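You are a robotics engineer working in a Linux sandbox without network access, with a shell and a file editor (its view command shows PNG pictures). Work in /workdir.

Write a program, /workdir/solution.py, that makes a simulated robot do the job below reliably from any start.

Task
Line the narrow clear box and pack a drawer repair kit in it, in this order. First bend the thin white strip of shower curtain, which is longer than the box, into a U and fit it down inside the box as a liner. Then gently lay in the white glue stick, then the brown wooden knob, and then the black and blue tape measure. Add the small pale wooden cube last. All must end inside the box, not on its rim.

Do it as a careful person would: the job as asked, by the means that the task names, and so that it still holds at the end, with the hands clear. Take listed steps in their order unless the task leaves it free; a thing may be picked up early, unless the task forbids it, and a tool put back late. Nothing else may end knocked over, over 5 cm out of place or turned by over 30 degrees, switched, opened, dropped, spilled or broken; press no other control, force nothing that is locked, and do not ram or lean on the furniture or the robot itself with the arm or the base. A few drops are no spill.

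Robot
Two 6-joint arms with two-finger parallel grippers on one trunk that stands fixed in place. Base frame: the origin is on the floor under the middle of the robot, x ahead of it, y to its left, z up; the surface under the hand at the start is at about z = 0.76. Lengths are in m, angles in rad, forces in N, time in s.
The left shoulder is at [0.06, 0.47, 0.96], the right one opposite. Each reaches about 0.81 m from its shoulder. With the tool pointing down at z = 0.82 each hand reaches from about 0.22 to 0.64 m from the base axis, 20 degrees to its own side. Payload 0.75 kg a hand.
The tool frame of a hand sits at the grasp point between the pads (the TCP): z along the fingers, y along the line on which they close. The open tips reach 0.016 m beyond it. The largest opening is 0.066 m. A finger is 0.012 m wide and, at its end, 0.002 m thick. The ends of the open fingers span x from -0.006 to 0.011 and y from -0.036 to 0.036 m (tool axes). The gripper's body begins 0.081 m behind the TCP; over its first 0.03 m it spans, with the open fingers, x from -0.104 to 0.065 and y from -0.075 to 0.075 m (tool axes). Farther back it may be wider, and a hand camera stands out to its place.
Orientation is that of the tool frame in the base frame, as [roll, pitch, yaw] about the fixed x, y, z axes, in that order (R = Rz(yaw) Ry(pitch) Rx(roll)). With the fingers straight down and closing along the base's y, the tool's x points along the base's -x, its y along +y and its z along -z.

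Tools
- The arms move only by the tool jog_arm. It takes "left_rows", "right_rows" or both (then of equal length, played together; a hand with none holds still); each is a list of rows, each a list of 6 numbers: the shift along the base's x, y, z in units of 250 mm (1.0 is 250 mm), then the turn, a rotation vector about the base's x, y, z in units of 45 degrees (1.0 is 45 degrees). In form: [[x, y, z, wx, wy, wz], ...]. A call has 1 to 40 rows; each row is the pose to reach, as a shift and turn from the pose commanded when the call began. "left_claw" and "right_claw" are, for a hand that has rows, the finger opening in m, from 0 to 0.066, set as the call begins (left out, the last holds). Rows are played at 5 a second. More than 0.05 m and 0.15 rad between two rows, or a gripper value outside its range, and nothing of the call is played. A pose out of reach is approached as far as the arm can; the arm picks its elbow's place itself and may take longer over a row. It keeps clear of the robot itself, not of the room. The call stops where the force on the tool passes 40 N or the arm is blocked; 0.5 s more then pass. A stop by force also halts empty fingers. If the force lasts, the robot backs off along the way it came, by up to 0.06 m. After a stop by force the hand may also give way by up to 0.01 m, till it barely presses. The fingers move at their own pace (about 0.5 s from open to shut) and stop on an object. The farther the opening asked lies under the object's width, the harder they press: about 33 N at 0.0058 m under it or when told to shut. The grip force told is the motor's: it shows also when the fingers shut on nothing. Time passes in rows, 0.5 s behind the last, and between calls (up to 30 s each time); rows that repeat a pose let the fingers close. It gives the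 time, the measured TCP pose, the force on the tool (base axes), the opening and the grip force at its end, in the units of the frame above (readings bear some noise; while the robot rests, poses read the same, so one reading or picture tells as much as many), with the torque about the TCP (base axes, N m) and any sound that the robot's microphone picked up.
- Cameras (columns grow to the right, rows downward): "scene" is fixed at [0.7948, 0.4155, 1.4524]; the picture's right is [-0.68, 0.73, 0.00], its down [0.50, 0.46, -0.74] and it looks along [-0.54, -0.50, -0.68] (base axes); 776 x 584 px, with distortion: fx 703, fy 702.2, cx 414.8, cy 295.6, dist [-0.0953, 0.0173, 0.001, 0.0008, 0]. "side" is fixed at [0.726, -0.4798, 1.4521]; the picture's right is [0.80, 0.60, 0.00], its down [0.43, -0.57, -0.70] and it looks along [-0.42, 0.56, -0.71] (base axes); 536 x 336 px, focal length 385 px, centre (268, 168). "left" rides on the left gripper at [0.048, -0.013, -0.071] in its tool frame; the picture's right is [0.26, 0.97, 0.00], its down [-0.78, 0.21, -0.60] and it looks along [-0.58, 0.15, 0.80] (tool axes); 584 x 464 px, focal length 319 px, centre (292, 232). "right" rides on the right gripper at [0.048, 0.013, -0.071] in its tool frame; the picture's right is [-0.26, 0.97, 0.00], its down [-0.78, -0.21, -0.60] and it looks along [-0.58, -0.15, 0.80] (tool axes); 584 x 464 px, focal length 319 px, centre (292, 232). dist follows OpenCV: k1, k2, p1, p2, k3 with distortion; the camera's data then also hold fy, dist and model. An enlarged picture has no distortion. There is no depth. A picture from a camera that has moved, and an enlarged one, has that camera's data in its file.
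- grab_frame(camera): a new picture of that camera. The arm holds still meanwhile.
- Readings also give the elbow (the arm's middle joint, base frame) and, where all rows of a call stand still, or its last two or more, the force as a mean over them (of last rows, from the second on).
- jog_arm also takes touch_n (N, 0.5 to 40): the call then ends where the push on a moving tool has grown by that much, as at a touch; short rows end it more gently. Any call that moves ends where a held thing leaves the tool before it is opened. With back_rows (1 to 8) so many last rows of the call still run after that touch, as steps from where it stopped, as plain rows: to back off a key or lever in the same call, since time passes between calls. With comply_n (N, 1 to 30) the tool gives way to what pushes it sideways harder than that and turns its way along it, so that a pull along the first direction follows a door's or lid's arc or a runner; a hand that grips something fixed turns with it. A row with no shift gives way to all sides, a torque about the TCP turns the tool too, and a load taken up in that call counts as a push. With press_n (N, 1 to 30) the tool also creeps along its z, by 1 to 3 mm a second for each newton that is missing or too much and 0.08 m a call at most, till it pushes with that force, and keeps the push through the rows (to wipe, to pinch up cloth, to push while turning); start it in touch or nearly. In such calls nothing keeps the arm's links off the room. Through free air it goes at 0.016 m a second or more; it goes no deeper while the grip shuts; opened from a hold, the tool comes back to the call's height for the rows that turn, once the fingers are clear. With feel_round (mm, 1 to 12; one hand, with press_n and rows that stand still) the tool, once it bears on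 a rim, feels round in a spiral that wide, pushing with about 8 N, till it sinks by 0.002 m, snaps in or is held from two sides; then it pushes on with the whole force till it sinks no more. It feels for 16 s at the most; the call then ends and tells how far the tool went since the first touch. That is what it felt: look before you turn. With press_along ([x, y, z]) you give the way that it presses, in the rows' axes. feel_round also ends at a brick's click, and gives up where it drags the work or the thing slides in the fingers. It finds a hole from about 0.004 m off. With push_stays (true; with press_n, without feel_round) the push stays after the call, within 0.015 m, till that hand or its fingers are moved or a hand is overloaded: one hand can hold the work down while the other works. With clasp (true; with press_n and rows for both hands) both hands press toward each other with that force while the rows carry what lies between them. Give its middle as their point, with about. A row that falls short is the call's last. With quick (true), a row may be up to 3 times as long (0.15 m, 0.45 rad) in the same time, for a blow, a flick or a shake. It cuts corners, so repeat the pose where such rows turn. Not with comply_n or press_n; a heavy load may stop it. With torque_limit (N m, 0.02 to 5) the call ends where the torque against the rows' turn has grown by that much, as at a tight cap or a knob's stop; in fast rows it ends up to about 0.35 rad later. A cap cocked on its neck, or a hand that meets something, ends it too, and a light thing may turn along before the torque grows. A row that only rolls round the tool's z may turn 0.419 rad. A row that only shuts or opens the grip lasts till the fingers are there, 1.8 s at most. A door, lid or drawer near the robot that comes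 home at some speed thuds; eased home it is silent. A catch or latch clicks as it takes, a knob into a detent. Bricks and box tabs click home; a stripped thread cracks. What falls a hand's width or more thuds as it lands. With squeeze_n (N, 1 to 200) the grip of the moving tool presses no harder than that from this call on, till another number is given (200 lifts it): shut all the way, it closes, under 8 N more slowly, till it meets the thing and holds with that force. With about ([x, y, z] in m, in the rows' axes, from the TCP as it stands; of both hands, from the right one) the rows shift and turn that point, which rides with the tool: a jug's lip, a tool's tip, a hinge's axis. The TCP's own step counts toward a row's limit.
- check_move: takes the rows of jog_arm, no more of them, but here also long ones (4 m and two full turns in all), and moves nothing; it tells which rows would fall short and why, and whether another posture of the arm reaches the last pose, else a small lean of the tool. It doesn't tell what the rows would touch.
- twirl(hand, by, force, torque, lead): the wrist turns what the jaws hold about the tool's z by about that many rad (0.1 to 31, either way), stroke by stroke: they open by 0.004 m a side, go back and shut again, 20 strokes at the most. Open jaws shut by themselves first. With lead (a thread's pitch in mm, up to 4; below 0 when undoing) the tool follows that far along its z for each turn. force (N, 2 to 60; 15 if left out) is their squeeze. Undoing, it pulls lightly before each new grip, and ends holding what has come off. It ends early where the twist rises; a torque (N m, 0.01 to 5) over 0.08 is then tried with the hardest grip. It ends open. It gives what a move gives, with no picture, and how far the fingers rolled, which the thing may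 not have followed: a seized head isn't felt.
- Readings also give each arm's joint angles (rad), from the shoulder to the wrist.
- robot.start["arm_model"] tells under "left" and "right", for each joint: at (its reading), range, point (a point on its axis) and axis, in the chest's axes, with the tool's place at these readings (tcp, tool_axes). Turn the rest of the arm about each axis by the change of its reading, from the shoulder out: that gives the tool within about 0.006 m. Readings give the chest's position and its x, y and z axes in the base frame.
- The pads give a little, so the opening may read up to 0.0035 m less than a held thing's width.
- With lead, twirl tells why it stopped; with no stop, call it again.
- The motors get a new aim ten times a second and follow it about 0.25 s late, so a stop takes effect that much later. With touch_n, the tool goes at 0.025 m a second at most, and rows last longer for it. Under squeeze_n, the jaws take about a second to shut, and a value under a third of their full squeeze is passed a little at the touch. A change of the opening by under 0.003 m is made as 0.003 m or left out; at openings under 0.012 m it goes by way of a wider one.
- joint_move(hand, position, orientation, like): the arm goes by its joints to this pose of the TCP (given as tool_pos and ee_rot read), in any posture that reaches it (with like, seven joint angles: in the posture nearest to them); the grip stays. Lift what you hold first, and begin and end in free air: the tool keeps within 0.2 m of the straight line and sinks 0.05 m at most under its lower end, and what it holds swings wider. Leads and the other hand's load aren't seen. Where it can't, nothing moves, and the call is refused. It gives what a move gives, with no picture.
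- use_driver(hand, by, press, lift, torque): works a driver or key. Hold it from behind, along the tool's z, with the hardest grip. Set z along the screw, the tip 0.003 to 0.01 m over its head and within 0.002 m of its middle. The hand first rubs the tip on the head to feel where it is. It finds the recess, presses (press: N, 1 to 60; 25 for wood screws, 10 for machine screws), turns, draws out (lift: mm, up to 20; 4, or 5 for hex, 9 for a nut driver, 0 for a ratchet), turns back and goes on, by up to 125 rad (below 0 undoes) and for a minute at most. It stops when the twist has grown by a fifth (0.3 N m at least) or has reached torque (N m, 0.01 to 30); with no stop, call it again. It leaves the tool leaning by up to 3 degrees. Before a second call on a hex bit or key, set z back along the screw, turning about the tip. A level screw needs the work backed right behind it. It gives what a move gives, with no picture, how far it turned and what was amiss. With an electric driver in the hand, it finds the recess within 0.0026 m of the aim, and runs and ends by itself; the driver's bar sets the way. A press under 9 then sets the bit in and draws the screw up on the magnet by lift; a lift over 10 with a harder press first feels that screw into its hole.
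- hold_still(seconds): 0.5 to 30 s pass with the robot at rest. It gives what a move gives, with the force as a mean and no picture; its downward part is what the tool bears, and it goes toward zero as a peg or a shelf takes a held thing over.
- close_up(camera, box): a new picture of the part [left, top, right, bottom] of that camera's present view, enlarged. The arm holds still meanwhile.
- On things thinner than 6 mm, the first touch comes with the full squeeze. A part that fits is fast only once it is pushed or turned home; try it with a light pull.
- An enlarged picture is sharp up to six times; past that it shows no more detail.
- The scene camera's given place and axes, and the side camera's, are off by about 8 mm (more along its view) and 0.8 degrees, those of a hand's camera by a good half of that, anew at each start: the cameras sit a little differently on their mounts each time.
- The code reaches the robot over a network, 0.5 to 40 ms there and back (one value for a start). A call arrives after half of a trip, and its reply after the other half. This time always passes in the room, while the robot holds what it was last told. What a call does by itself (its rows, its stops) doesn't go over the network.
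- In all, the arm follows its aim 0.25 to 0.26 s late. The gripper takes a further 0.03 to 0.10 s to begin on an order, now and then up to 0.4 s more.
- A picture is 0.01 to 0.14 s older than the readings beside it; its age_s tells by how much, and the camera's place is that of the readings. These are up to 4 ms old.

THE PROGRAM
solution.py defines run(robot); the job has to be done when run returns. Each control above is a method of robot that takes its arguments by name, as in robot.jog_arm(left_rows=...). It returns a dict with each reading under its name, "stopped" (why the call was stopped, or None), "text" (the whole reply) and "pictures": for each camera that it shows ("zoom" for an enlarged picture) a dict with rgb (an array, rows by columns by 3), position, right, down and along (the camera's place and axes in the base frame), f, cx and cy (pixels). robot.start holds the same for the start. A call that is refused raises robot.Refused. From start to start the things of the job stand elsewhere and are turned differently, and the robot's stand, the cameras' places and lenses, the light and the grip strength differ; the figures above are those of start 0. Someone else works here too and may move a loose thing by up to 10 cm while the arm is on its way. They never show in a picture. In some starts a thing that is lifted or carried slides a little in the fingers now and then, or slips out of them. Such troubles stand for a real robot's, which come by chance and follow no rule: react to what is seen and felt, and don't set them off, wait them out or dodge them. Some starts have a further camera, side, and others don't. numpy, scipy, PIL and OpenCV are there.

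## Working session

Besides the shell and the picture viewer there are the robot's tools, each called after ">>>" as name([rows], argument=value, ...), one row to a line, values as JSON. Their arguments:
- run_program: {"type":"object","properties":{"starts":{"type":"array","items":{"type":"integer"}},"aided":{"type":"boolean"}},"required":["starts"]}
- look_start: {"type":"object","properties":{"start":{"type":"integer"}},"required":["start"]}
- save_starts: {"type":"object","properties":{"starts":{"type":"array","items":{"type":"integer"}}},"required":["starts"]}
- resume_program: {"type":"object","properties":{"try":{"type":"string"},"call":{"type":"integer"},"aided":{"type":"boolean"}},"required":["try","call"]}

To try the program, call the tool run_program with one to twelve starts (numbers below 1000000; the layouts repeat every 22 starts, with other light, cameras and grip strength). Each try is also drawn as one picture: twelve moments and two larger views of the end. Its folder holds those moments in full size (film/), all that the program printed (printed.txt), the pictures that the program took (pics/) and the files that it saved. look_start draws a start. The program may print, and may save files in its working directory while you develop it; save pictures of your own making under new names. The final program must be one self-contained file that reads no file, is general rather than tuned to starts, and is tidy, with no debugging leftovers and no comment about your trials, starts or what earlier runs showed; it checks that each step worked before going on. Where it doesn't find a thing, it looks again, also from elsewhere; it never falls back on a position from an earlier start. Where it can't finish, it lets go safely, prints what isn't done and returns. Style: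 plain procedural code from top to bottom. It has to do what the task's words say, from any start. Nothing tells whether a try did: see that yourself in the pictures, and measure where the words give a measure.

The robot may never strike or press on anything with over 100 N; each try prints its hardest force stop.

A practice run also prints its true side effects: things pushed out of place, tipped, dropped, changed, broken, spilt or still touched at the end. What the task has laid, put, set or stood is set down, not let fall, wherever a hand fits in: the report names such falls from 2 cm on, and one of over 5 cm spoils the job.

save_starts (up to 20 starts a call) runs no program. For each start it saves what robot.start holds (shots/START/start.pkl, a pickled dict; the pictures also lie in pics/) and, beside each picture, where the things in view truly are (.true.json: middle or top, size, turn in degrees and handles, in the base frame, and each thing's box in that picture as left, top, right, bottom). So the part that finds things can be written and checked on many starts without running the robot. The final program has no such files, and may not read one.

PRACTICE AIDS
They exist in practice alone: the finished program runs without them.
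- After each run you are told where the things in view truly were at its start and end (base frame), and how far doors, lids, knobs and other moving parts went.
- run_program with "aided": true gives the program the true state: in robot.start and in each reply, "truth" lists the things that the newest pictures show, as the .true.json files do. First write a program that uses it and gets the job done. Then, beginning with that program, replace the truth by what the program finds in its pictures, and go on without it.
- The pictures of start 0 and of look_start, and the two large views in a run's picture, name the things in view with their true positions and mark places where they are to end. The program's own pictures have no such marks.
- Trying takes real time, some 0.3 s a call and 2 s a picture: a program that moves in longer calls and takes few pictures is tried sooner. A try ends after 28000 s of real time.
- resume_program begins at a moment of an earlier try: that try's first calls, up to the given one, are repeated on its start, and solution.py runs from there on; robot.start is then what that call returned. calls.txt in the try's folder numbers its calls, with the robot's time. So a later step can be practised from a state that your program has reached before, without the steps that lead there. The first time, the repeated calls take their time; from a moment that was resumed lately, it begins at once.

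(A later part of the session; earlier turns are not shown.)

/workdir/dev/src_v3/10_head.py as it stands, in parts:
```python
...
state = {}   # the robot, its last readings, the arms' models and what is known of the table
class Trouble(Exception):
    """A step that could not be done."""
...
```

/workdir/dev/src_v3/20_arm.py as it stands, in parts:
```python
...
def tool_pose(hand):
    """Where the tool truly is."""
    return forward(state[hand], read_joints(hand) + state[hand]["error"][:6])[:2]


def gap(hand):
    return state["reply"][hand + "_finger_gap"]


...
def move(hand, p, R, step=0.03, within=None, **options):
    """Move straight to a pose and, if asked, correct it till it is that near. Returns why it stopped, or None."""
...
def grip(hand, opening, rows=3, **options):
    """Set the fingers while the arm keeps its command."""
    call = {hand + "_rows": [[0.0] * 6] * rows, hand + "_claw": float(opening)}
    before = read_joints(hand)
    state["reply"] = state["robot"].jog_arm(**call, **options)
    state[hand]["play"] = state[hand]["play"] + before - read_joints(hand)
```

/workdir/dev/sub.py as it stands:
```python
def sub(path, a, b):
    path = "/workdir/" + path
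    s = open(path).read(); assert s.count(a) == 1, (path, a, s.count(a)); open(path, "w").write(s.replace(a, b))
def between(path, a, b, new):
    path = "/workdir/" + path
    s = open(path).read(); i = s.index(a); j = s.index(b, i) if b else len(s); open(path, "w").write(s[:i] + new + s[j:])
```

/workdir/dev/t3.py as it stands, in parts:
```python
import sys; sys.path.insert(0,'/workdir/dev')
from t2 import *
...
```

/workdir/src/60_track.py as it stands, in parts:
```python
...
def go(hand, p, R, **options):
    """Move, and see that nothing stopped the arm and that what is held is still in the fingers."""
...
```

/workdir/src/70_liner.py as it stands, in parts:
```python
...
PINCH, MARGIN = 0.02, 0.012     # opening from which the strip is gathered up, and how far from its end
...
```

```bash
cd /workdir && cat src/60_*.py src/70_*.py
```

```text
# ---------------------------------------------------------------- moving about and keeping track

def other(hand):
    return HANDS[1 - HANDS.index(hand)]


def go(hand, p, R, **options):
    """Move, and see that nothing stopped the arm and that what is held is still in the fingers."""
    stopped, held = move(hand, p, R, **options) or "", state["held"]
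    if held and ("left the tool" in stopped or gap(held["hand"]) < 0.75 * held["width"]):
        state["held"], state["things"][held["name"]] = None, dict(held["home"], p=tool_pose(held["hand"])[0])
        grip(held["hand"], held["width"] + 0.02)
        raise Trouble("the %s slipped out of the fingers" % held["name"])
    if "left the tool" in stopped:
        stopped = move(hand, p, R, **options)
    if stopped:
        raise Trouble("the %s arm was stopped: %s" % (hand, stopped))


def within_reach(hand, p, R):
    """This place of the tool, drawn toward the shoulder as far as the arm needs to reach it."""
    inward = unit((state[hand]["point"][0] - p) * [1, 1, 0])
    return next((at for at in p + np.arange(0, 0.1, 0.01)[:, None] * inward if posture(hand, at, R) is not None), p)


def rise(hand, height=TRAVEL):
    """Lift the fingertips to that height, along the fingers at first."""
    at, axes = tool_pose(hand)
    for level, way in ((min(height, 0.075), way_out(axes)), (height, UP)):
        lift = raised(at, axes, level)[2] - at[2]
        if lift > 0.01:
            at = within_reach(hand, at + lift * way / max(way[2], 0.8), axes)
            go(hand, at, axes, step=0.015)


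def travel(hand, p, R, **options):
    """Go to a pose by way of a height that clears everything on the table."""
    rise(hand)
    go(hand, within_reach(hand, raised(p, R), R), R, **options)


def viewpoint(target, yaw, height, slant):
    """The upright tool's pose from which its camera looks down on a target from that side."""
    return (np.r_[target[:2], state["table"] + height] + heading(yaw) * ((height + 0.04) * np.tan(slant) - 0.048),
            tool_axes(yaw))


def stand_by(hand, work):
    """Put the free hand out of the other's way, where it has the box in view."""
    box = state["things"]["box"]["p"]
    y = SIDE[hand] * (max(SIDE[hand] * work[1], SIDE[hand] * box[1], -0.03) + 0.27)
    p = np.array([np.clip(box[0] - 0.03, 0.34, 0.42), y, state["table"] + 0.27])
    if np.linalg.norm(tool_pose(hand)[0] - p) > 0.03:
        travel(hand, p, tool_axes(np.arctan2(*(p - box)[1::-1])), claw=OPEN)


def look(hand):
    """A picture for finding things in, with the other hand marked as in the way."""
    view = prepare(take_picture(hand))
    p, R = tool_pose(other(hand))
    body = np.vstack([np.reshape(BODY, (-1, 3)), np.reshape(BODY, (-1, 3)) * [-1, -1, 1] * [0.3, 1, 1], disc(0.05, -0.26)])
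    for part in (finger(-1, gap(other(hand))), finger(1, gap(other(hand))), body):
        hide(view, p + part @ R.T)
    return view


def without(views, things):
    """The same pictures with these things marked as in the way."""
    views = [dict(view, free=view["free"].copy()) for view in views]
    for view, (name, thing) in itertools.product(views, things.items()):
        hide(view, thing["p"] + SHAPES[name] @ thing["R"].T)
    return views


def carried(thing, old, new):
    """A thing's pose after what it rides on has gone from one pose to another."""
    R = new["R"] @ old["R"].T
    return dict(thing, p=new["p"] + R @ (thing["p"] - old["p"]), R=R @ thing["R"])


def note(name, found):
    """Keep a thing's pose; what lies in the box moves with it."""
    things = state["things"]
    if name == "box" and name in things:
        if found["R"][:, 0] @ things[name]["R"][:, 0] < 0:
            found = dict(found, R=found["R"] @ turn(np.pi * UP))
        for packed in state["packed"]:
            things[packed] = carried(things[packed], things[name], found)
    things[name] = found


def still_there(name, views):
    """Whether the pictures show a thing about where it was; its pose is brought up to date."""
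    things = state["things"]
    if name == "box":
        views = without(views, {each: things[each] for each in TURNS if each in things})
    stays, moved = (fit(name, views, things[name]["p"], things[name]["R"], span) for span in (0.0025, 0.012))
    found = moved if moved["clear"] > stays["clear"] + 0.05 and shows(name, moved) else stays
    there = shows(name, found, 0.75)
    if there:
        note(name, found)
    return there


def search(name, hands=HANDS):
    """Look for a thing from several sides, first round where it last was, then all over the table.

    Returns the shape in which it was found."""
    kinds = STRIPS if name in STRIPS else (name,)
    last = state["things"].get(name, dict(p=np.array([0.4, 0.0, 0.0])))["p"]
    targets = [last] + [np.array([0.38, y, 0.0]) for y in sorted((-0.35, -0.12, 0.12, 0.35), key=lambda y: abs(y - last[1]))]
    views = []
    for target in targets:
        hand = min(hands, key=lambda each: -SIDE[each] * target[1])
        if other(hand) in hands:
            travel(other(hand), *survey_pose(other(hand), *SURVEY[-1]), claw=OPEN)
        for yaw in SIDE[hand] * np.array([0.5, 1.2, 1.9, 2.6]):
            p, R = viewpoint(target, yaw, 0.2, 0.55)
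            if p[0] > 0.22 and strain(hand, p, R) < np.inf and np.linalg.norm(p - tool_pose(other(hand))[0]) > 0.22:
                travel(hand, p, R, claw=OPEN)
                views.append(look(hand))
        for kind in kinds if len(views) > 1 else ():
            found = find(kind, views, last[:2] - 0.13, last[:2] + 0.13) or find(kind, views)
            if found:
                note(kind, found)
                return kind
    raise Trouble("the %s is not to be seen" % name)


def find_box_again(hand):
    """Draw the loaded hand back and let the free one look for the box."""
    rise(hand, 0.27 if state["held"]["name"] in STRIPS else TRAVEL)
    at, axes = tool_pose(hand)
    go(hand, np.array([0.36, at[1] + SIDE[hand] * 0.17, at[2]]), axes)
    search("box", [other(hand)])
    stand_by(other(hand), state["things"]["box"]["p"])


def inspect(hand):
    """Two pictures of the box, one of them from above by this hand; the box's pose is brought up to date."""
    box = state["things"]["box"]
    along = SIDE[hand] * np.sign(box["R"][1, 0]) * box["R"][:, 0]
    poses = [viewpoint(box["p"], np.arctan2(along[1], along[0]), 0.17, slant) for slant in (0.4, 0.55, 0.7, 0.85)]
    travel(hand, *next((pose for pose in poses if strain(hand, *pose) < 3), poses[-1]), claw=OPEN)
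    views = [look(hand), look(other(hand))]
    if not still_there("box", views):
        search("box")
    return views


# ---------------------------------------------------------------- the liner

PINCH, MARGIN = 0.02, 0.012     # opening from which the strip is gathered up, and how far from its end
DRAPE = [   # the fingertips' way along the box, their height over the table, and how far the hand tilts back
    (0.09, 0.26, 1.05), (0.09, 0.195, 1.05), (0.045, 0.176, 0.87), (0.005, 0.156, 0.7), (-0.022, 0.118, 0.5),
    (-0.04, 0.068, 0.26), (-0.057, 0.055, 0.09)]


def at_tips(tips, R):
    return tips - R @ TIP, R


def pinch_pose(name, strip, end, flip, lean):
    """The tool's pose for gathering up one end of the strip, with the corners of the fingertips on the table."""
    along = end * strip["R"][:, 0]
    R = tool_axes(np.arctan2(along[1], along[0]) + flip * np.pi / 2, lean)
    tips = strip["p"] - along * (SHAPES[name][:, 0].max() - MARGIN - PINCH / 2) + 0.005 * abs(np.sin(lean)) * UP
    return at_tips(tips + FLOOR * over_box(tips) * UP, R)


def hang_pose(name, strip, end, flip, lean):
    p, R = pinch_pose(name, strip, end, flip, lean)
    return p + 0.26 * UP + 0.08 * (name == "strip") * end * strip["R"][:, 0], R


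def lengthwise(hand):
    """The direction along the box that leads away from this hand's shoulder."""
    along = state["things"]["box"]["R"][:, 0]
    return -SIDE[hand] * np.sign(along[1]) * along


def drape_poses(hand, flip, lean):
    """The poses that hang the strip's free end past the box's far rim and draw it back down into a U; and their cost."""
    box, away = state["things"]["box"], lengthwise(hand)
    R = tool_axes(np.arctan2(away[1], away[0]) + flip * np.pi / 2, lean)
    poses, total = [], 0.0
    for along, height, tilt in DRAPE:
        options = [(at_tips(box["p"] + along * away + height * UP, turn(np.cross(away, UP) * (tilt + more)) @ R), more)
                   for more in (0.0, 0.15, 0.3, 0.45)]
        costs = [strain(hand, *pose) + (more / 0.2) ** 2 for pose, more in options]
        poses.append(options[np.argmin(costs)][0])
        total += min(costs) / 3
        if total == np.inf:
            break
    return poses, total


def plan_liner(name, missed):
    """The hand, the strip's end, the side of the hand's camera and the lean with which the lining goes best."""
    best, plan, strip, shell = np.inf, None, state["things"][name], hand_points(PINCH)
    for hand, end, flip, lean in itertools.product(HANDS, (1, -1), (1, -1), (0.35, 0.5, 0.25, -0.35)):
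        p, R = pinch_pose(name, strip, end, flip, lean)
        room = clearance(p + shell @ R.T, state["things"])
        cost = ((abs(lean) - 0.35) / 0.05) ** 2 + (max(0.0, 0.008 - room) / 0.002) ** 2 + strain(hand, p, R) + 3 * (lean < 0)
        cost += 20 * sum(np.linalg.norm(p - each) < 0.025 for each in missed)
        if name == "strip":
            cost += 30 * (p[0] > strip["p"][0])      # the near end lies flat and gathers best
        else:
            cost += 40 * (1 - strip["sides"][1 + end])
        if cost < best and room > 0:
            cost += strain(hand, *hang_pose(name, strip, end, flip, lean)) / 3
            cost += min(drape_poses(hand, flip, 0.4 * lean)[1], 100.0)
            if cost < best:
                best, plan = cost, (hand, end, flip, lean)
    if plan is None:
        raise Trouble("no arm reaches an end of the strip")
    return plan


def pinch_strip(name, hand, end, flip, lean):
    """Gather up the strip's end and lift it till it hangs."""
    things = state["things"]
    stand_by(other(hand), things[name]["p"])
    p, R = pinch_pose(name, things[name], end, flip, lean)
    travel(hand, p, R, claw=PINCH)
    go(hand, p + 0.04 * UP, R, within=0.003)
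    if name == "strip" and not still_there(name, [look(hand), look(other(hand))]):
        raise Trouble("the strip is not where it was")
    p, R = pinch_pose(name, things[name], end, flip, lean)
    go(hand, p + 0.015 * UP, R, within=0.0015, step=0.015)
    go(hand, p - 0.007 * UP, R, step=0.005, pressing=True)
    grip(hand, 0.0, rows=6)
    top = hang_pose(name, things[name], end, flip, lean)[0]
    go(hand, p + 0.18 * (top - p), R, step=0.01)
    if gap(hand) < 0.0008:
        grip(hand, PINCH)
        raise Trouble("the fingers did not get a fold of the strip")
    state["held"] = dict(name=name, hand=hand, width=0.0004, home=things[name], flip=flip, lean=lean)
    go(hand, top, R, step=0.02)


def spread_strip():
    """Draw the held strip out flat on a free part of the table, and let it go."""
    held, things, home = state["held"], state["things"], state["spread"]
    hand, end = held["hand"], np.sign(home["R"][0, 0])
    area = np.mgrid[-0.11:0.111:0.01, -0.05:0.051:0.01, 0.01:0.02].reshape(3, -1).T @ home["R"].T
    for shift, lean in itertools.product(np.arange(0, 0.7, 0.02), (held["lean"], 0.6, -0.35)):
        place = dict(home, p=home["p"] + [0, shift, 0])
        p, R = pinch_pose("strip", place, end, held["flip"], lean)
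        poses = [(p + back * end * home["R"][:, 0] + height * UP, R)
                 for back, height in ((0.14, 0.25), (0.14, 0.17), (0.06, 0.08), (0.0, 0.012))]
        if clearance(place["p"] + area, things) > 0.005 and all(strain(hand, *pose) < np.inf for pose in poses):
            break
    else:
        raise Trouble("there is no room to lay the strip down")
    stand_by(other(hand), place["p"])
    rise(hand, 0.25)
    for pose in poses:
        go(hand, *pose, step=0.015)
    state["held"], things[held["name"]] = None, place
    grip(hand, PINCH)


def trace_strip(view, start, end, across):
    """How far across the line from start to end the strip lies at its start, and how clearly both its edges show."""
    offset, drift, sag = (grid.reshape(-1, 1, 1) for grid in np.meshgrid(
        np.arange(-0.045, 0.046, 0.0015), np.arange(-0.01, 0.011, 0.002), np.arange(-0.008, 0.025, 0.008)))
    t = np.linspace(0, 1, 20)[:, None]
    path = start + offset * across + t * (end - start + (drift - 0.6 * offset) * across - sag * UP)
    image = smooth(cue(view, "strip"), view["free"], 1.0)
    inside, outside = (np.array([sample_at(image, project(view, path + side * half * across)) for side in (-1, 1)])
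                       for half in (0.028, 0.032))
    scores = np.tanh((inside - outside) / STEP["strip"]).mean(axis=2)
    best = scores.sum(axis=0).argmax()
    return offset.flat[best], scores[:, best].min()


def skew_on_rim(hand, flip):
    """How far the held strip lies off the middle of the far rim, toward the hand's camera. None if the box is gone."""
    view, (p, R), away = look(other(hand)), tool_pose(hand), lengthwise(hand)
    across, tips = flip * np.cross(UP, away), p + R @ TIP
    rim = state["things"]["box"]["p"] + 0.077 * away + RIM * UP
    offset, clear = trace_strip(view, rim, rim + 0.6 * (tips - rim), across)
    for place in (tips, rim + offset * across + 0.03 * away - 0.05 * UP):
        hide(view, np.array([each + side * 0.03 * across for each in (place, rim + offset * across) for side in (-1, 1)]))
    return (offset, clear) if still_there("box", [view]) else None


def drape(hand, flip, lean):
    """Lay the hanging strip over the box's far rim, lean the hand till it lies straight there, and draw it down."""
    twisted = 0
    for _ in range(5):
        poses, cost = drape_poses(hand, flip, lean)
        if cost == np.inf:
            raise Trouble("the box is out of the %s arm's reach" % hand)
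        for k, pose in enumerate(poses):
            go(hand, *pose, step=0.009 if k else 0.02, within=None if k in (1, 2, 4) else 0.003)
            if k in (3, 5):
                skew = skew_on_rim(hand, flip)
                if skew is None or (abs(skew[0]) > 0.009 or skew[1] < 0.6 if k == 3 else abs(skew[0]) > 0.018 and skew[1] > 0.6):
                    break
                poses[k + 1:] = drape_poses(hand, flip, lean)[0][k + 1:] or poses[k + 1:]
        else:
            return
        for pose in poses[k - 1::-1]:
            go(hand, *pose, step=0.012)
        if skew is None:
            find_box_again(hand)
            continue
        twisted += int(skew[1] < 0.6) + int(skew[1] < 0.25)
        if twisted > 1:
            break
        leans = np.linspace(lean + np.clip(skew[0] / 0.11, -0.25, 0.25), lean, 4)
        lean = next((each for each in leans if drape_poses(hand, flip, each)[1] < np.inf), lean)
    raise Trouble("the strip does not lie straight over the box")


def check_liner(hand):
    """See that the strip runs along the middle of the box's floor."""
    view, away = inspect(hand)[0], lengthwise(hand)
    floor = state["things"]["box"]["p"] + FLOOR * UP
    offset, clear = trace_strip(view, floor + 0.055 * away, floor - 0.015 * away, np.cross(UP, away))
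    if abs(offset) > 0.012 or clear < 0.55:
        raise Trouble("the strip does not lie along the box's floor")


def line_box():
    things, name, missed = state["things"], "strip", []
    state["spread"] = things[name]
    for _ in range(8):
        try:
            hand, end, flip, lean = plan_liner(name, missed)
            missed.append(pinch_pose(name, things[name], end, flip, lean)[0])
            pinch_strip(name, hand, end, flip, lean)
            if name == "strip":
                stand_by(other(hand), things["box"]["p"])
                drape(hand, flip, 0.4 * lean)
                state["held"], things[name] = None, things["box"]
                grip(hand, 0.012, rows=4)
                at, axes = tool_pose(hand)
                go(hand, at + 0.04 * UP, axes, step=0.008)
                return check_liner(hand)
        except Trouble as trouble:
            print("Lining the box:", trouble)
        if state["held"]:
            try:
                spread_strip()
            except Trouble as trouble:
                if state["held"]:
                    raise
                print("Laying the strip down:", trouble)
        name = search(name)
    raise Trouble("the strip could not be laid in")
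```

```bash
cd /workdir && cat src/80_*.py dev/dbg.py dev/brief.sh dev/e21.py dev/e22.py dev/mk.sh
```

```text
# ---------------------------------------------------------------- packing

def take(name, plan):
    """Grip a thing and lift it."""
    hand, hold, things = plan["hand"], plan["hold"], state["things"]
    stand_by(other(hand), things[name]["p"])
    note(name, plan["take"])
    p, R = grip_pose(hold, things[name])
    travel(hand, p, R, claw=plan["take"]["opening"])
    hover = (things[name]["p"] + SHAPES[name] @ things[name]["R"].T)[:, 2].max() - (p + R @ TIP)[2] + 0.015
    go(hand, p + hover * way_out(R), R, within=0.002, step=0.02)
    if not still_there(name, [look(hand)]):
        raise Trouble("the %s is not where it was" % name)
    p, R = grip_pose(hold, things[name])
    go(hand, p + hover * way_out(R), R, within=0.0015, step=0.02)
    go(hand, p + 0.006 * way_out(R), R, within=0.0015, step=0.008)
    go(hand, p, R, step=0.006)
    grip(hand, 0.0, rows=5)
    if abs(gap(hand) - hold["width"]) > 0.005:
        grip(hand, plan["take"]["opening"])
        raise Trouble("the fingers did not shut on the %s" % name)
    state["held"] = dict(hold, name=name, hand=hand, width=gap(hand), home=things[name])
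    rise(hand)


def in_fingers():
    """The pose of the held thing."""
    held = state["held"]
    p, R = tool_pose(held["hand"])
    return dict(p=p - R @ held["R"].T @ held["p"], R=R @ held["R"].T)


def check_hold(views):
    """Where the pictures show that the thing has slid down in the fingers, go by its new place in them."""
    held, thing, ways = state["held"], in_fingers(), np.eye(6)[:3]
    stays = fit(held["name"], views, thing["p"], thing["R"], 0.003, ways)
    slid = fit(held["name"], views, thing["p"] - 0.012 * UP, thing["R"], 0.012, ways * [0.25, 0.25, 1, 1, 1, 1])
    drop = thing["p"][2] - slid["p"][2]
    if shows(held["name"], slid) and drop > 0.004 and slid["clear"] > stays["clear"] - 0.01:
        held["p"] = held["p"] + drop * UP @ thing["R"]


def lower(goal):
    """Let the held thing down toward this pose till something bears it, let go and draw back."""
    held = state["held"]
    hand, (p, R) = held["hand"], grip_pose(held, goal)
    for height in (0.04, 0.027, 0.016, 0.007, 0.0):
        go(hand, p + height * way_out(R), R, step=0.008, pressing=True)
        left = (tool_pose(hand)[0] - p) @ way_out(R)
        if left > height + 0.005:
            go(hand, *tool_pose(hand))
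            break
        if height:
            go(hand, p + height * way_out(R), R, within=0.0015)
    if left > 0.03:
        raise Trouble("something is in the %s's way" % held["name"])
    state["held"], state["things"][held["name"]] = None, goal.get("rest", goal)
    grip(hand, min(gap(hand) + RELEASE, OPEN), rows=4)
    go(hand, p + 0.075 * way_out(R), R, step=0.012)


def set_down(goal):
    """Stand the held thing on the table in this pose."""
    hand, (p, R) = state["held"]["hand"], grip_pose(state["held"], goal)
    stand_by(other(hand), p)
    travel(hand, p, R)
    go(hand, p + 0.05 * way_out(R), R, within=0.003, step=0.015)
    lower(goal)


def put(name):
    """Bring the held thing over its place in the box, see that the box is there, and lower it."""
    held, things = state["held"], state["things"]
    hand = held["hand"]

    def plan():
        goal = best_grip(hand, name, held, box_goals(name, things, state["layout"]), held["width"] + RELEASE, things)
        if goal["cost"] == np.inf:
            raise Trouble("the %s arm can't bring the %s to its place" % (hand, name))
        return goal

    stand_by(other(hand), things["box"]["p"])
    for _ in range(3):
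        p, R = grip_pose(held, plan())
        travel(hand, p + 0.07 * way_out(R), R)
        go(hand, p + 0.07 * way_out(R), R, within=0.003, step=0.012)
        views = [look(other(hand)), look(hand)]
        things[name] = in_fingers()
        if still_there("box", views):
            check_hold(views)
            goal = plan()
            p, R = grip_pose(held, goal)
            go(hand, p + 0.07 * way_out(R), R, within=0.002, step=0.012)
            return lower(goal)
        find_box_again(hand)
    raise Trouble("the box does not stay in its place")


def in_box(name):
    return over_box(middle(name, state["things"][name]))


def check_packed(name, hand):
    """See that a thing that was let go in the box is in it."""
    things, views = state["things"], inspect(hand)
    if name == "stick":     # it hardly shows on the liner, but it would anywhere else
        box = things["box"]["p"][:2]
        astray = find(name, views, box - 0.12, box + 0.12)
        if astray and not over_box(middle(name, astray)):
            search(name)
    elif not still_there(name, views):
        try:
            search(name)
        except Trouble:
            print("The %s was let go in the box and is not on the table, but it does not show clearly." % name)
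    if not in_box(name):
        raise Trouble("the %s is not in the box" % name)


def pack(name):
    things = state["things"]
    for _ in range(7):
        try:
            plan = plan_move(name, things, box_goals(name, things, state["layout"]))
            if in_box(name) and (name != "knob" or plan["cost"] == np.inf):
                return state["packed"].append(name)
            if name == "tape" and fallen(name, things):
                plan = plan_move(name, things, table_goals(name, things))
            if plan["cost"] == np.inf:
                raise Trouble("no arm can bring the %s into the box" % name)
            take(name, plan)
            if name == "tape" and fallen(name, things):
                set_down(plan["put"])
            else:
                put(name)
                check_packed(name, plan["hand"])
                return state["packed"].append(name)
        except Trouble as trouble:
            print("Packing the %s:" % name, trouble)
        if state["held"]:
            set_down(state["held"]["home"])
        search(name)
    raise Trouble("the %s could not be packed" % name)


# ---------------------------------------------------------------- the job

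def look_over_table():
    """Calibrate the arms and find the box, the strip and the kit."""
    views = survey()
    if not calibrate(views):
        views += survey()
        if not calibrate(views):
            raise Trouble("the arms could not be calibrated")
    views = [prepare(view) for view in views]
    for name in ("box", "strip", *TURNS):
        found = find(name, views)
        if found:
            note(name, found)
    for name in ("box", "strip", *TURNS):
        if name not in state["things"] and search(name) != name:
            raise Trouble("the strip does not lie open")


def let_go():
    """Put down what is held, if that can be done, and take both hands away open."""
    steps = [lambda: spread_strip() if state["held"]["name"] in STRIPS else set_down(state["held"]["home"])] * bool(state["held"])
    for step in steps + [lambda hand=hand: (grip(hand, OPEN), rise(hand)) for hand in HANDS]:
        try:
            step()
        except (Trouble, state["robot"].Refused) as trouble:
            print("Letting go:", trouble)
        state["held"] = None


def run(robot):
    state.update(robot=robot, reply=robot.start, things={}, packed=[], held=None)
    for hand in HANDS:
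        state[hand] = make_arm(robot.start, hand)
    to_do = ["liner", *TURNS]
    try:
        look_over_table()
        line_box()
        to_do.remove("liner")
        state["layout"] = min(itertools.product((1, -1), repeat=2), key=packing_cost)
        for name in TURNS:
            pack(name)
            to_do.remove(name)
        for hand in HANDS:
            stand_by(hand, state["things"]["box"]["p"])
        print("The box is lined and packed.")
    except (Trouble, robot.Refused) as trouble:
        let_go()
        print("Stopped, as %s. Not in the box: %s." % (trouble, ", ".join(to_do) or "nothing"))


import pickle, time, os, traceback
np.set_printoptions(suppress=True, linewidth=200, precision=4)
LOG = open("log.txt", "w")
TRUE = dict(box="ring box", strip="shower curtain scrap", stick="glue stick", knob="old wooden knob", tape="tape measure", cube="wooden block")
def log(*a):
    print(*a, file=LOG); LOG.flush()
def print(*a, _p=print, **k):
    if "file" in k: return _p(*a, **k)
    log("TROUBLE" if "packed." not in str(a[0]) else "OK", *a)
def dump(name, o):
    pickle.dump(o, open(name, "wb"))
def snap():
    return {k: v for k, v in state.items() if k not in ("robot", "reply")}
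class Spy:
    def __init__(s, r): s.r, s.n, s.start, s.truth = r, 0, r.start, None
    def __getattr__(s, k):
        if k == "Refused": return s.r.Refused
        def f(**a):
            s.n += 1; r = getattr(s.r, k)(**a)
            if "truth" in r and k == "grab_frame": s.truth = {t["name"]: t for t in r["truth"] if "centre" in t}
            if r.get("stopped"): log("STOP call", s.n, r["stopped"], "|", " ".join(l for l in r["text"].split("\n") if not l.startswith(("left_", "right_", "chest", "time_s"))))
            elif "sound" in r["text"] or "microphone" in r["text"] or "heard" in r["text"]: log("SOUND call", s.n, " ".join(l for l in r["text"].split("\n") if not l.startswith(("left_", "right_", "chest", "time_s"))))
            return r
        return f
def wrap(name, show):
    g = globals()[name]
    def f(*a, **k):
        r = g(*a, **k); show(r, *a, **k); return r
    globals()[name] = f
def yaw_of(R): return np.degrees(np.arctan2(R[1, 0], R[0, 0]))
def _move(s, hand, p, R, *a, **k):
    if "table" not in state: return
    at, ax = tool_pose(hand)
    log("  move", hand[0], (p + R @ TIP - state["table"] * UP).round(3), "err", ((at - p) * 1e3).round(1), "%.1f" % np.degrees(np.linalg.norm(turn_of(ax @ R.T))), "F", np.round(state["reply"][hand + "_contact_force"]), "gap", gap(hand), "#%d" % state["robot"].n, s or "")
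wrap("move", _move)
wrap("grip", lambda r, hand, o, **k: log("  grip", hand[0], "%.4f" % o, "gap", gap(hand), "#%d" % state["robot"].n))
COUNT = [0]; CUR = [None]
def _look(v, hand):
    COUNT[0] += 1; v["id"] = COUNT[0]; T = state["robot"].truth
    dump("v%03d.pkl" % COUNT[0], dict({k: x for k, x in v.items() if k not in ("colour", "free", "glare")}, free=np.packbits(v["free"] > 0), truth=T, things={k: dict(x) for k, x in state["things"].items()}, held=state["held"] and dict(state["held"]), cur=CUR[0], tools={h: tool_pose(h) + (gap(h),) for h in HANDS}, call=state["robot"].n))
    o = ""
    if T:
        for n in ["box", state["held"] and state["held"]["name"], CUR[0]][:2 if state["held"] else 3]:
            t = T.get(TRUE.get(n))
            if t and n != "strip": o += " %s %s y%s t%s" % (n, t["centre"], t["yaw"], t["tilt"])
            elif t: o += " strip %s top %s" % (t["centre"], t["top_z"])
    log("  look", COUNT[0], hand[0], o)
wrap("look", _look)
_fit = fit
def fit(name, views, p, R, *a, **k):
    f = _fit(name, views, p, R, *a, **k)
    if not QUIET[0]: log("  fit", name, [v.get("id") for v in views][:6], f["p"].round(4), "y%.1f" % yaw_of(f["R"]), "moved", ((f["p"] - p) * 1e3).round(1), "clear %.2f seen %.2f" % (f["clear"], f["seen"]))
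    return f
QUIET = [False]
_find = find
def find(name, views, *a):
    QUIET[0] = True; f = _find(name, views, *a); QUIET[0] = False
    log("find", name, len(views), f and (f["p"].round(4), round(yaw_of(f["R"]), 1), round(f["clear"], 2), round(f["seen"], 1)))
    return f
def announce(name, before=lambda *a: ""):
    g = globals()[name]
    def f(*a, **k):
        if name not in ("skew_on_rim", "trace_strip"): log(name.upper(), before(*a), "#%d" % state["robot"].n)
        r = g(*a, **k)
        if isinstance(r, (bool, np.bool_, tuple, str)): log(name.upper(), "->", r)
        return r
    globals()[name] = f
for _n in ("spread_strip", "set_down", "plan_liner", "pinch_strip", "skew_on_rim", "trace_strip", "find_box_again", "inspect"): announce(_n)
announce("drape", lambda *a: a); announce("search", lambda n, *a: n); announce("put", lambda *a: a[:3]); announce("lower", lambda g: "room %.4f" % g.get("room", 1))
announce("take", lambda n, p: (n, p["hand"], "lean %.2f" % np.arccos(-p["hold"]["R"][2, 2]), "cost %.1f room %.4f %.4f" % (p["cost"], p["take"]["room"], p["put"]["room"]), state["layout"]))
def _pack(n):
    dump("state_%s.pkl" % n, snap()); CUR[0] = n; return n
announce("pack", _pack); announce("line_box", lambda: _pack("strip"))
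_ch = check_hold
def check_hold(views):
    h = state["held"]; p0, R0 = h["p"].copy(), h["R"].copy(); _ch(views)
    if np.abs(h["p"] - p0).max() > 0: log("SLID", h["name"], ((p0 - h["p"]) * 1e3).round(1), np.degrees(turn_of(h["R"] @ R0.T)).round(0))
def _cal(ok, views): dump("survey.pkl", (None, views)); dump("state.pkl", snap())
wrap("calibrate", _cal)
_run = run
def run(robot):
    try: _run(Spy(robot))
    except Exception: log(traceback.format_exc()); raise
    log("END", state["reply"]["time_s"])
#!/bin/bash
for f in /workdir/runs/$1/log.txt; do echo "== $(basename $(dirname $f))"; grep -E "STOP|TROUBLE|SLID|^SEARCH|TRACE_STRIP|Trouble|Error|FIND_BOX|${2:-XXXX}" $f | sed -E 's/np.float[0-9]+\(([-0-9]*\.[0-9]{0,3})[-0-9e]*\)/\1/g; s/TRACE_STRIP -> //; s/\(the readings.*//; s/; the commanded.*//' | cut -c1-130 | tr '\n' ';'; echo; done

import re
S = int(re.findall(r"start(\d+)", os.getcwd())[-1])
def main(robot):
    global drape
    state.update(robot=robot, reply=robot.start, things={}, packed=[], held=None)
    for hand in HANDS: state[hand] = make_arm(robot.start, hand)
    look_over_table()
    d0, done = drape, []
    def drape(hand, flip, lean):
        if done: return d0(hand, flip, lean)
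        done.append(1); V = S % 6; log("VARIANT", V)
        poses = drape_poses(hand, flip, lean)[0]
        path = line(hand, poses[:1], 0.02)
        if V < 5:
            n = int(len(path) * (0.0, 0.25, 0.5, 0.75, 0.95)[V])
            if n: play(hand, path[:n])
            play(hand, path[n:n + 4], claw=0.01)
        else:
            for k, pose in enumerate(poses[:4]): go(hand, *pose, step=0.009 if k else 0.02)
            grip(hand, 0.01)
        grip(hand, 0.0); go(hand, *tool_pose(hand))
    line_box()
    CUR[0] = "after"
    robot.hold_still(seconds=10); look("right")
_run = main

import re
S = int(re.findall(r"start(\d+)", os.getcwd())[-1])
def main(robot):
    global drape, PINCH, MARGIN
    state.update(robot=robot, reply=robot.start, things={}, packed=[], held=None)
    for hand in HANDS: state[hand] = make_arm(robot.start, hand)
    look_over_table()
    V, W, X = S % 3, S // 3 % 2, S // 6 % 2; log("VARIANT path", V, "deep", W, "respread", X)
    if V == 0: DRAPE[6:] = [(-0.036, 0.040, 0.15), (-0.054, 0.045, 0.09)]
    if V == 1: DRAPE[5:] = [(-0.028, 0.072, 0.26), (-0.03, 0.035, 0.15), (-0.052, 0.038, 0.09)]
    if V == 2: DRAPE[6:] = [(-0.044, 0.048, 0.15), (-0.058, 0.050, 0.05)]
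    if W: PINCH, MARGIN = 0.027, 0.008
    d0, done = drape, []
    def drape(hand, flip, lean):
        if X and not done:
            done.append(1)
            go(hand, *drape_poses(hand, flip, lean)[0][0], step=0.02)
            raise Trouble("deliberate")
        return d0(hand, flip, lean)
    line_box()
    CUR[0] = "after"
    robot.hold_still(seconds=10); look("right")
_run = main
#!/bin/bash
cd /workdir; cat src/[0-9]*.py dev/dbg.py "$@" > solution.py; python3 -m py_compile solution.py
```

```bash
cd /workdir && grep -A2 -h "^STOP.*left the tool" runs/0[23]*/log.txt | grep -E "move|STOP" | sed -E 's/STOP call ([0-9]+) .*/STOP \1/; s/.*move (.) .*gap ([0-9.e-]+) .*/ move \1 gap \2/' | tr '\n' ' ' | sed 's/STOP/\nSTOP/g' | head -50; echo; grep -h -B1 "did not get a fold" runs/0[23]*/log.txt | grep -c . ; grep -h -B2 "did not get a fold" runs/0[23]*/log.txt | grep move | sed -E 's/.*gap ([0-9.e-]+) .*/\1/' | tr '\n' ' '
```

```text
STOP 8  move l gap 0.0 
STOP 19  move l gap 0.0 
STOP 99  move r gap 0.0 
STOP 85  move r gap 0.0 
STOP 141  move r gap 0.0 
STOP 121  move r gap 0.0 
STOP 221  move r gap 0.0659 
STOP 84  move r gap 0.0 
STOP 85  move r gap 0.0 
STOP 214  move l gap 0.0 
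STOP 85  move r gap 0.0 
STOP 86  move r gap 0.0 
STOP 91  move r gap 0.0008 
STOP 86  move r gap 0.0 
STOP 119  move r gap 0.0 
STOP 84  move r gap 0.001  move r gap 0.001 
STOP 215  move r gap 0.0007  move r gap 0.0007 
41
0.0 0.0 0.0 0.0 0.0 0.0 0.0 0.0 0.0 0.0 0.0007 0.0 0.0 0.0 
```

```bash
cd /workdir && cat > /tmp/p1.py <<'EOF'
import sys; sys.path.insert(0, "/workdir/dev")
from sub import *
between("src/60_track.py", "def go(hand", "def within_reach", '''def go(hand, p, R, **options):
    """Move, and see that nothing stopped the arm and that what is held is still in the fingers."""
    for _ in range(3):
        stopped, held = move(hand, p, R, **options) or "", state["held"]
        if held and gap(held["hand"]) < 0.75 * held["width"]:
            state["held"], state["things"][held["name"]] = None, dict(held["home"], p=tool_pose(held["hand"])[0])
            grip(held["hand"], held["width"] + 0.02)
            raise Trouble("the %s slipped out of the fingers" % held["name"])
        if "left the tool" not in stopped:
            break
    if stopped:
        raise Trouble("the %s arm was stopped: %s" % (hand, stopped))


''')
sub("src/70_liner.py", "width=0.0004", "width=0.0001")
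sub("src/70_liner.py", "PINCH, MARGIN = 0.02, 0.012 ", "PINCH, MARGIN = 0.027, 0.008")
sub("src/70_liner.py", "(-0.04, 0.068, 0.26), (-0.057, 0.055, 0.09)]", "(-0.04, 0.068, 0.26), (-0.037, 0.041, 0.15), (-0.054, 0.046, 0.09)]")
EOF
cat dev/sub.py; python3 /tmp/p1.py && sed -n 1,25p src/60_track.py && dev/mk.sh
```

```text
def sub(path, a, b):
    path = "/workdir/" + path
    s = open(path).read(); assert s.count(a) == 1, (path, a, s.count(a)); open(path, "w").write(s.replace(a, b))
def between(path, a, b, new):
    path = "/workdir/" + path
    s = open(path).read(); i = s.index(a); j = s.index(b, i) if b else len(s); open(path, "w").write(s[:i] + new + s[j:])


# ---------------------------------------------------------------- moving about and keeping track

def other(hand):
    return HANDS[1 - HANDS.index(hand)]


def go(hand, p, R, **options):
    """Move, and see that nothing stopped the arm and that what is held is still in the fingers."""
    for _ in range(3):
        stopped, held = move(hand, p, R, **options) or "", state["held"]
        if held and gap(held["hand"]) < 0.75 * held["width"]:
            state["held"], state["things"][held["name"]] = None, dict(held["home"], p=tool_pose(held["hand"])[0])
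            grip(held["hand"], held["width"] + 0.02)
            raise Trouble("the %s slipped out of the fingers" % held["name"])
        if "left the tool" not in stopped:
            break
    if stopped:
        raise Trouble("the %s arm was stopped: %s" % (hand, stopped))


def within_reach(hand, p, R):
    """This place of the tool, drawn toward the shoulder as far as the arm needs to reach it."""
    inward = unit((state[hand]["point"][0] - p) * [1, 1, 0])
```

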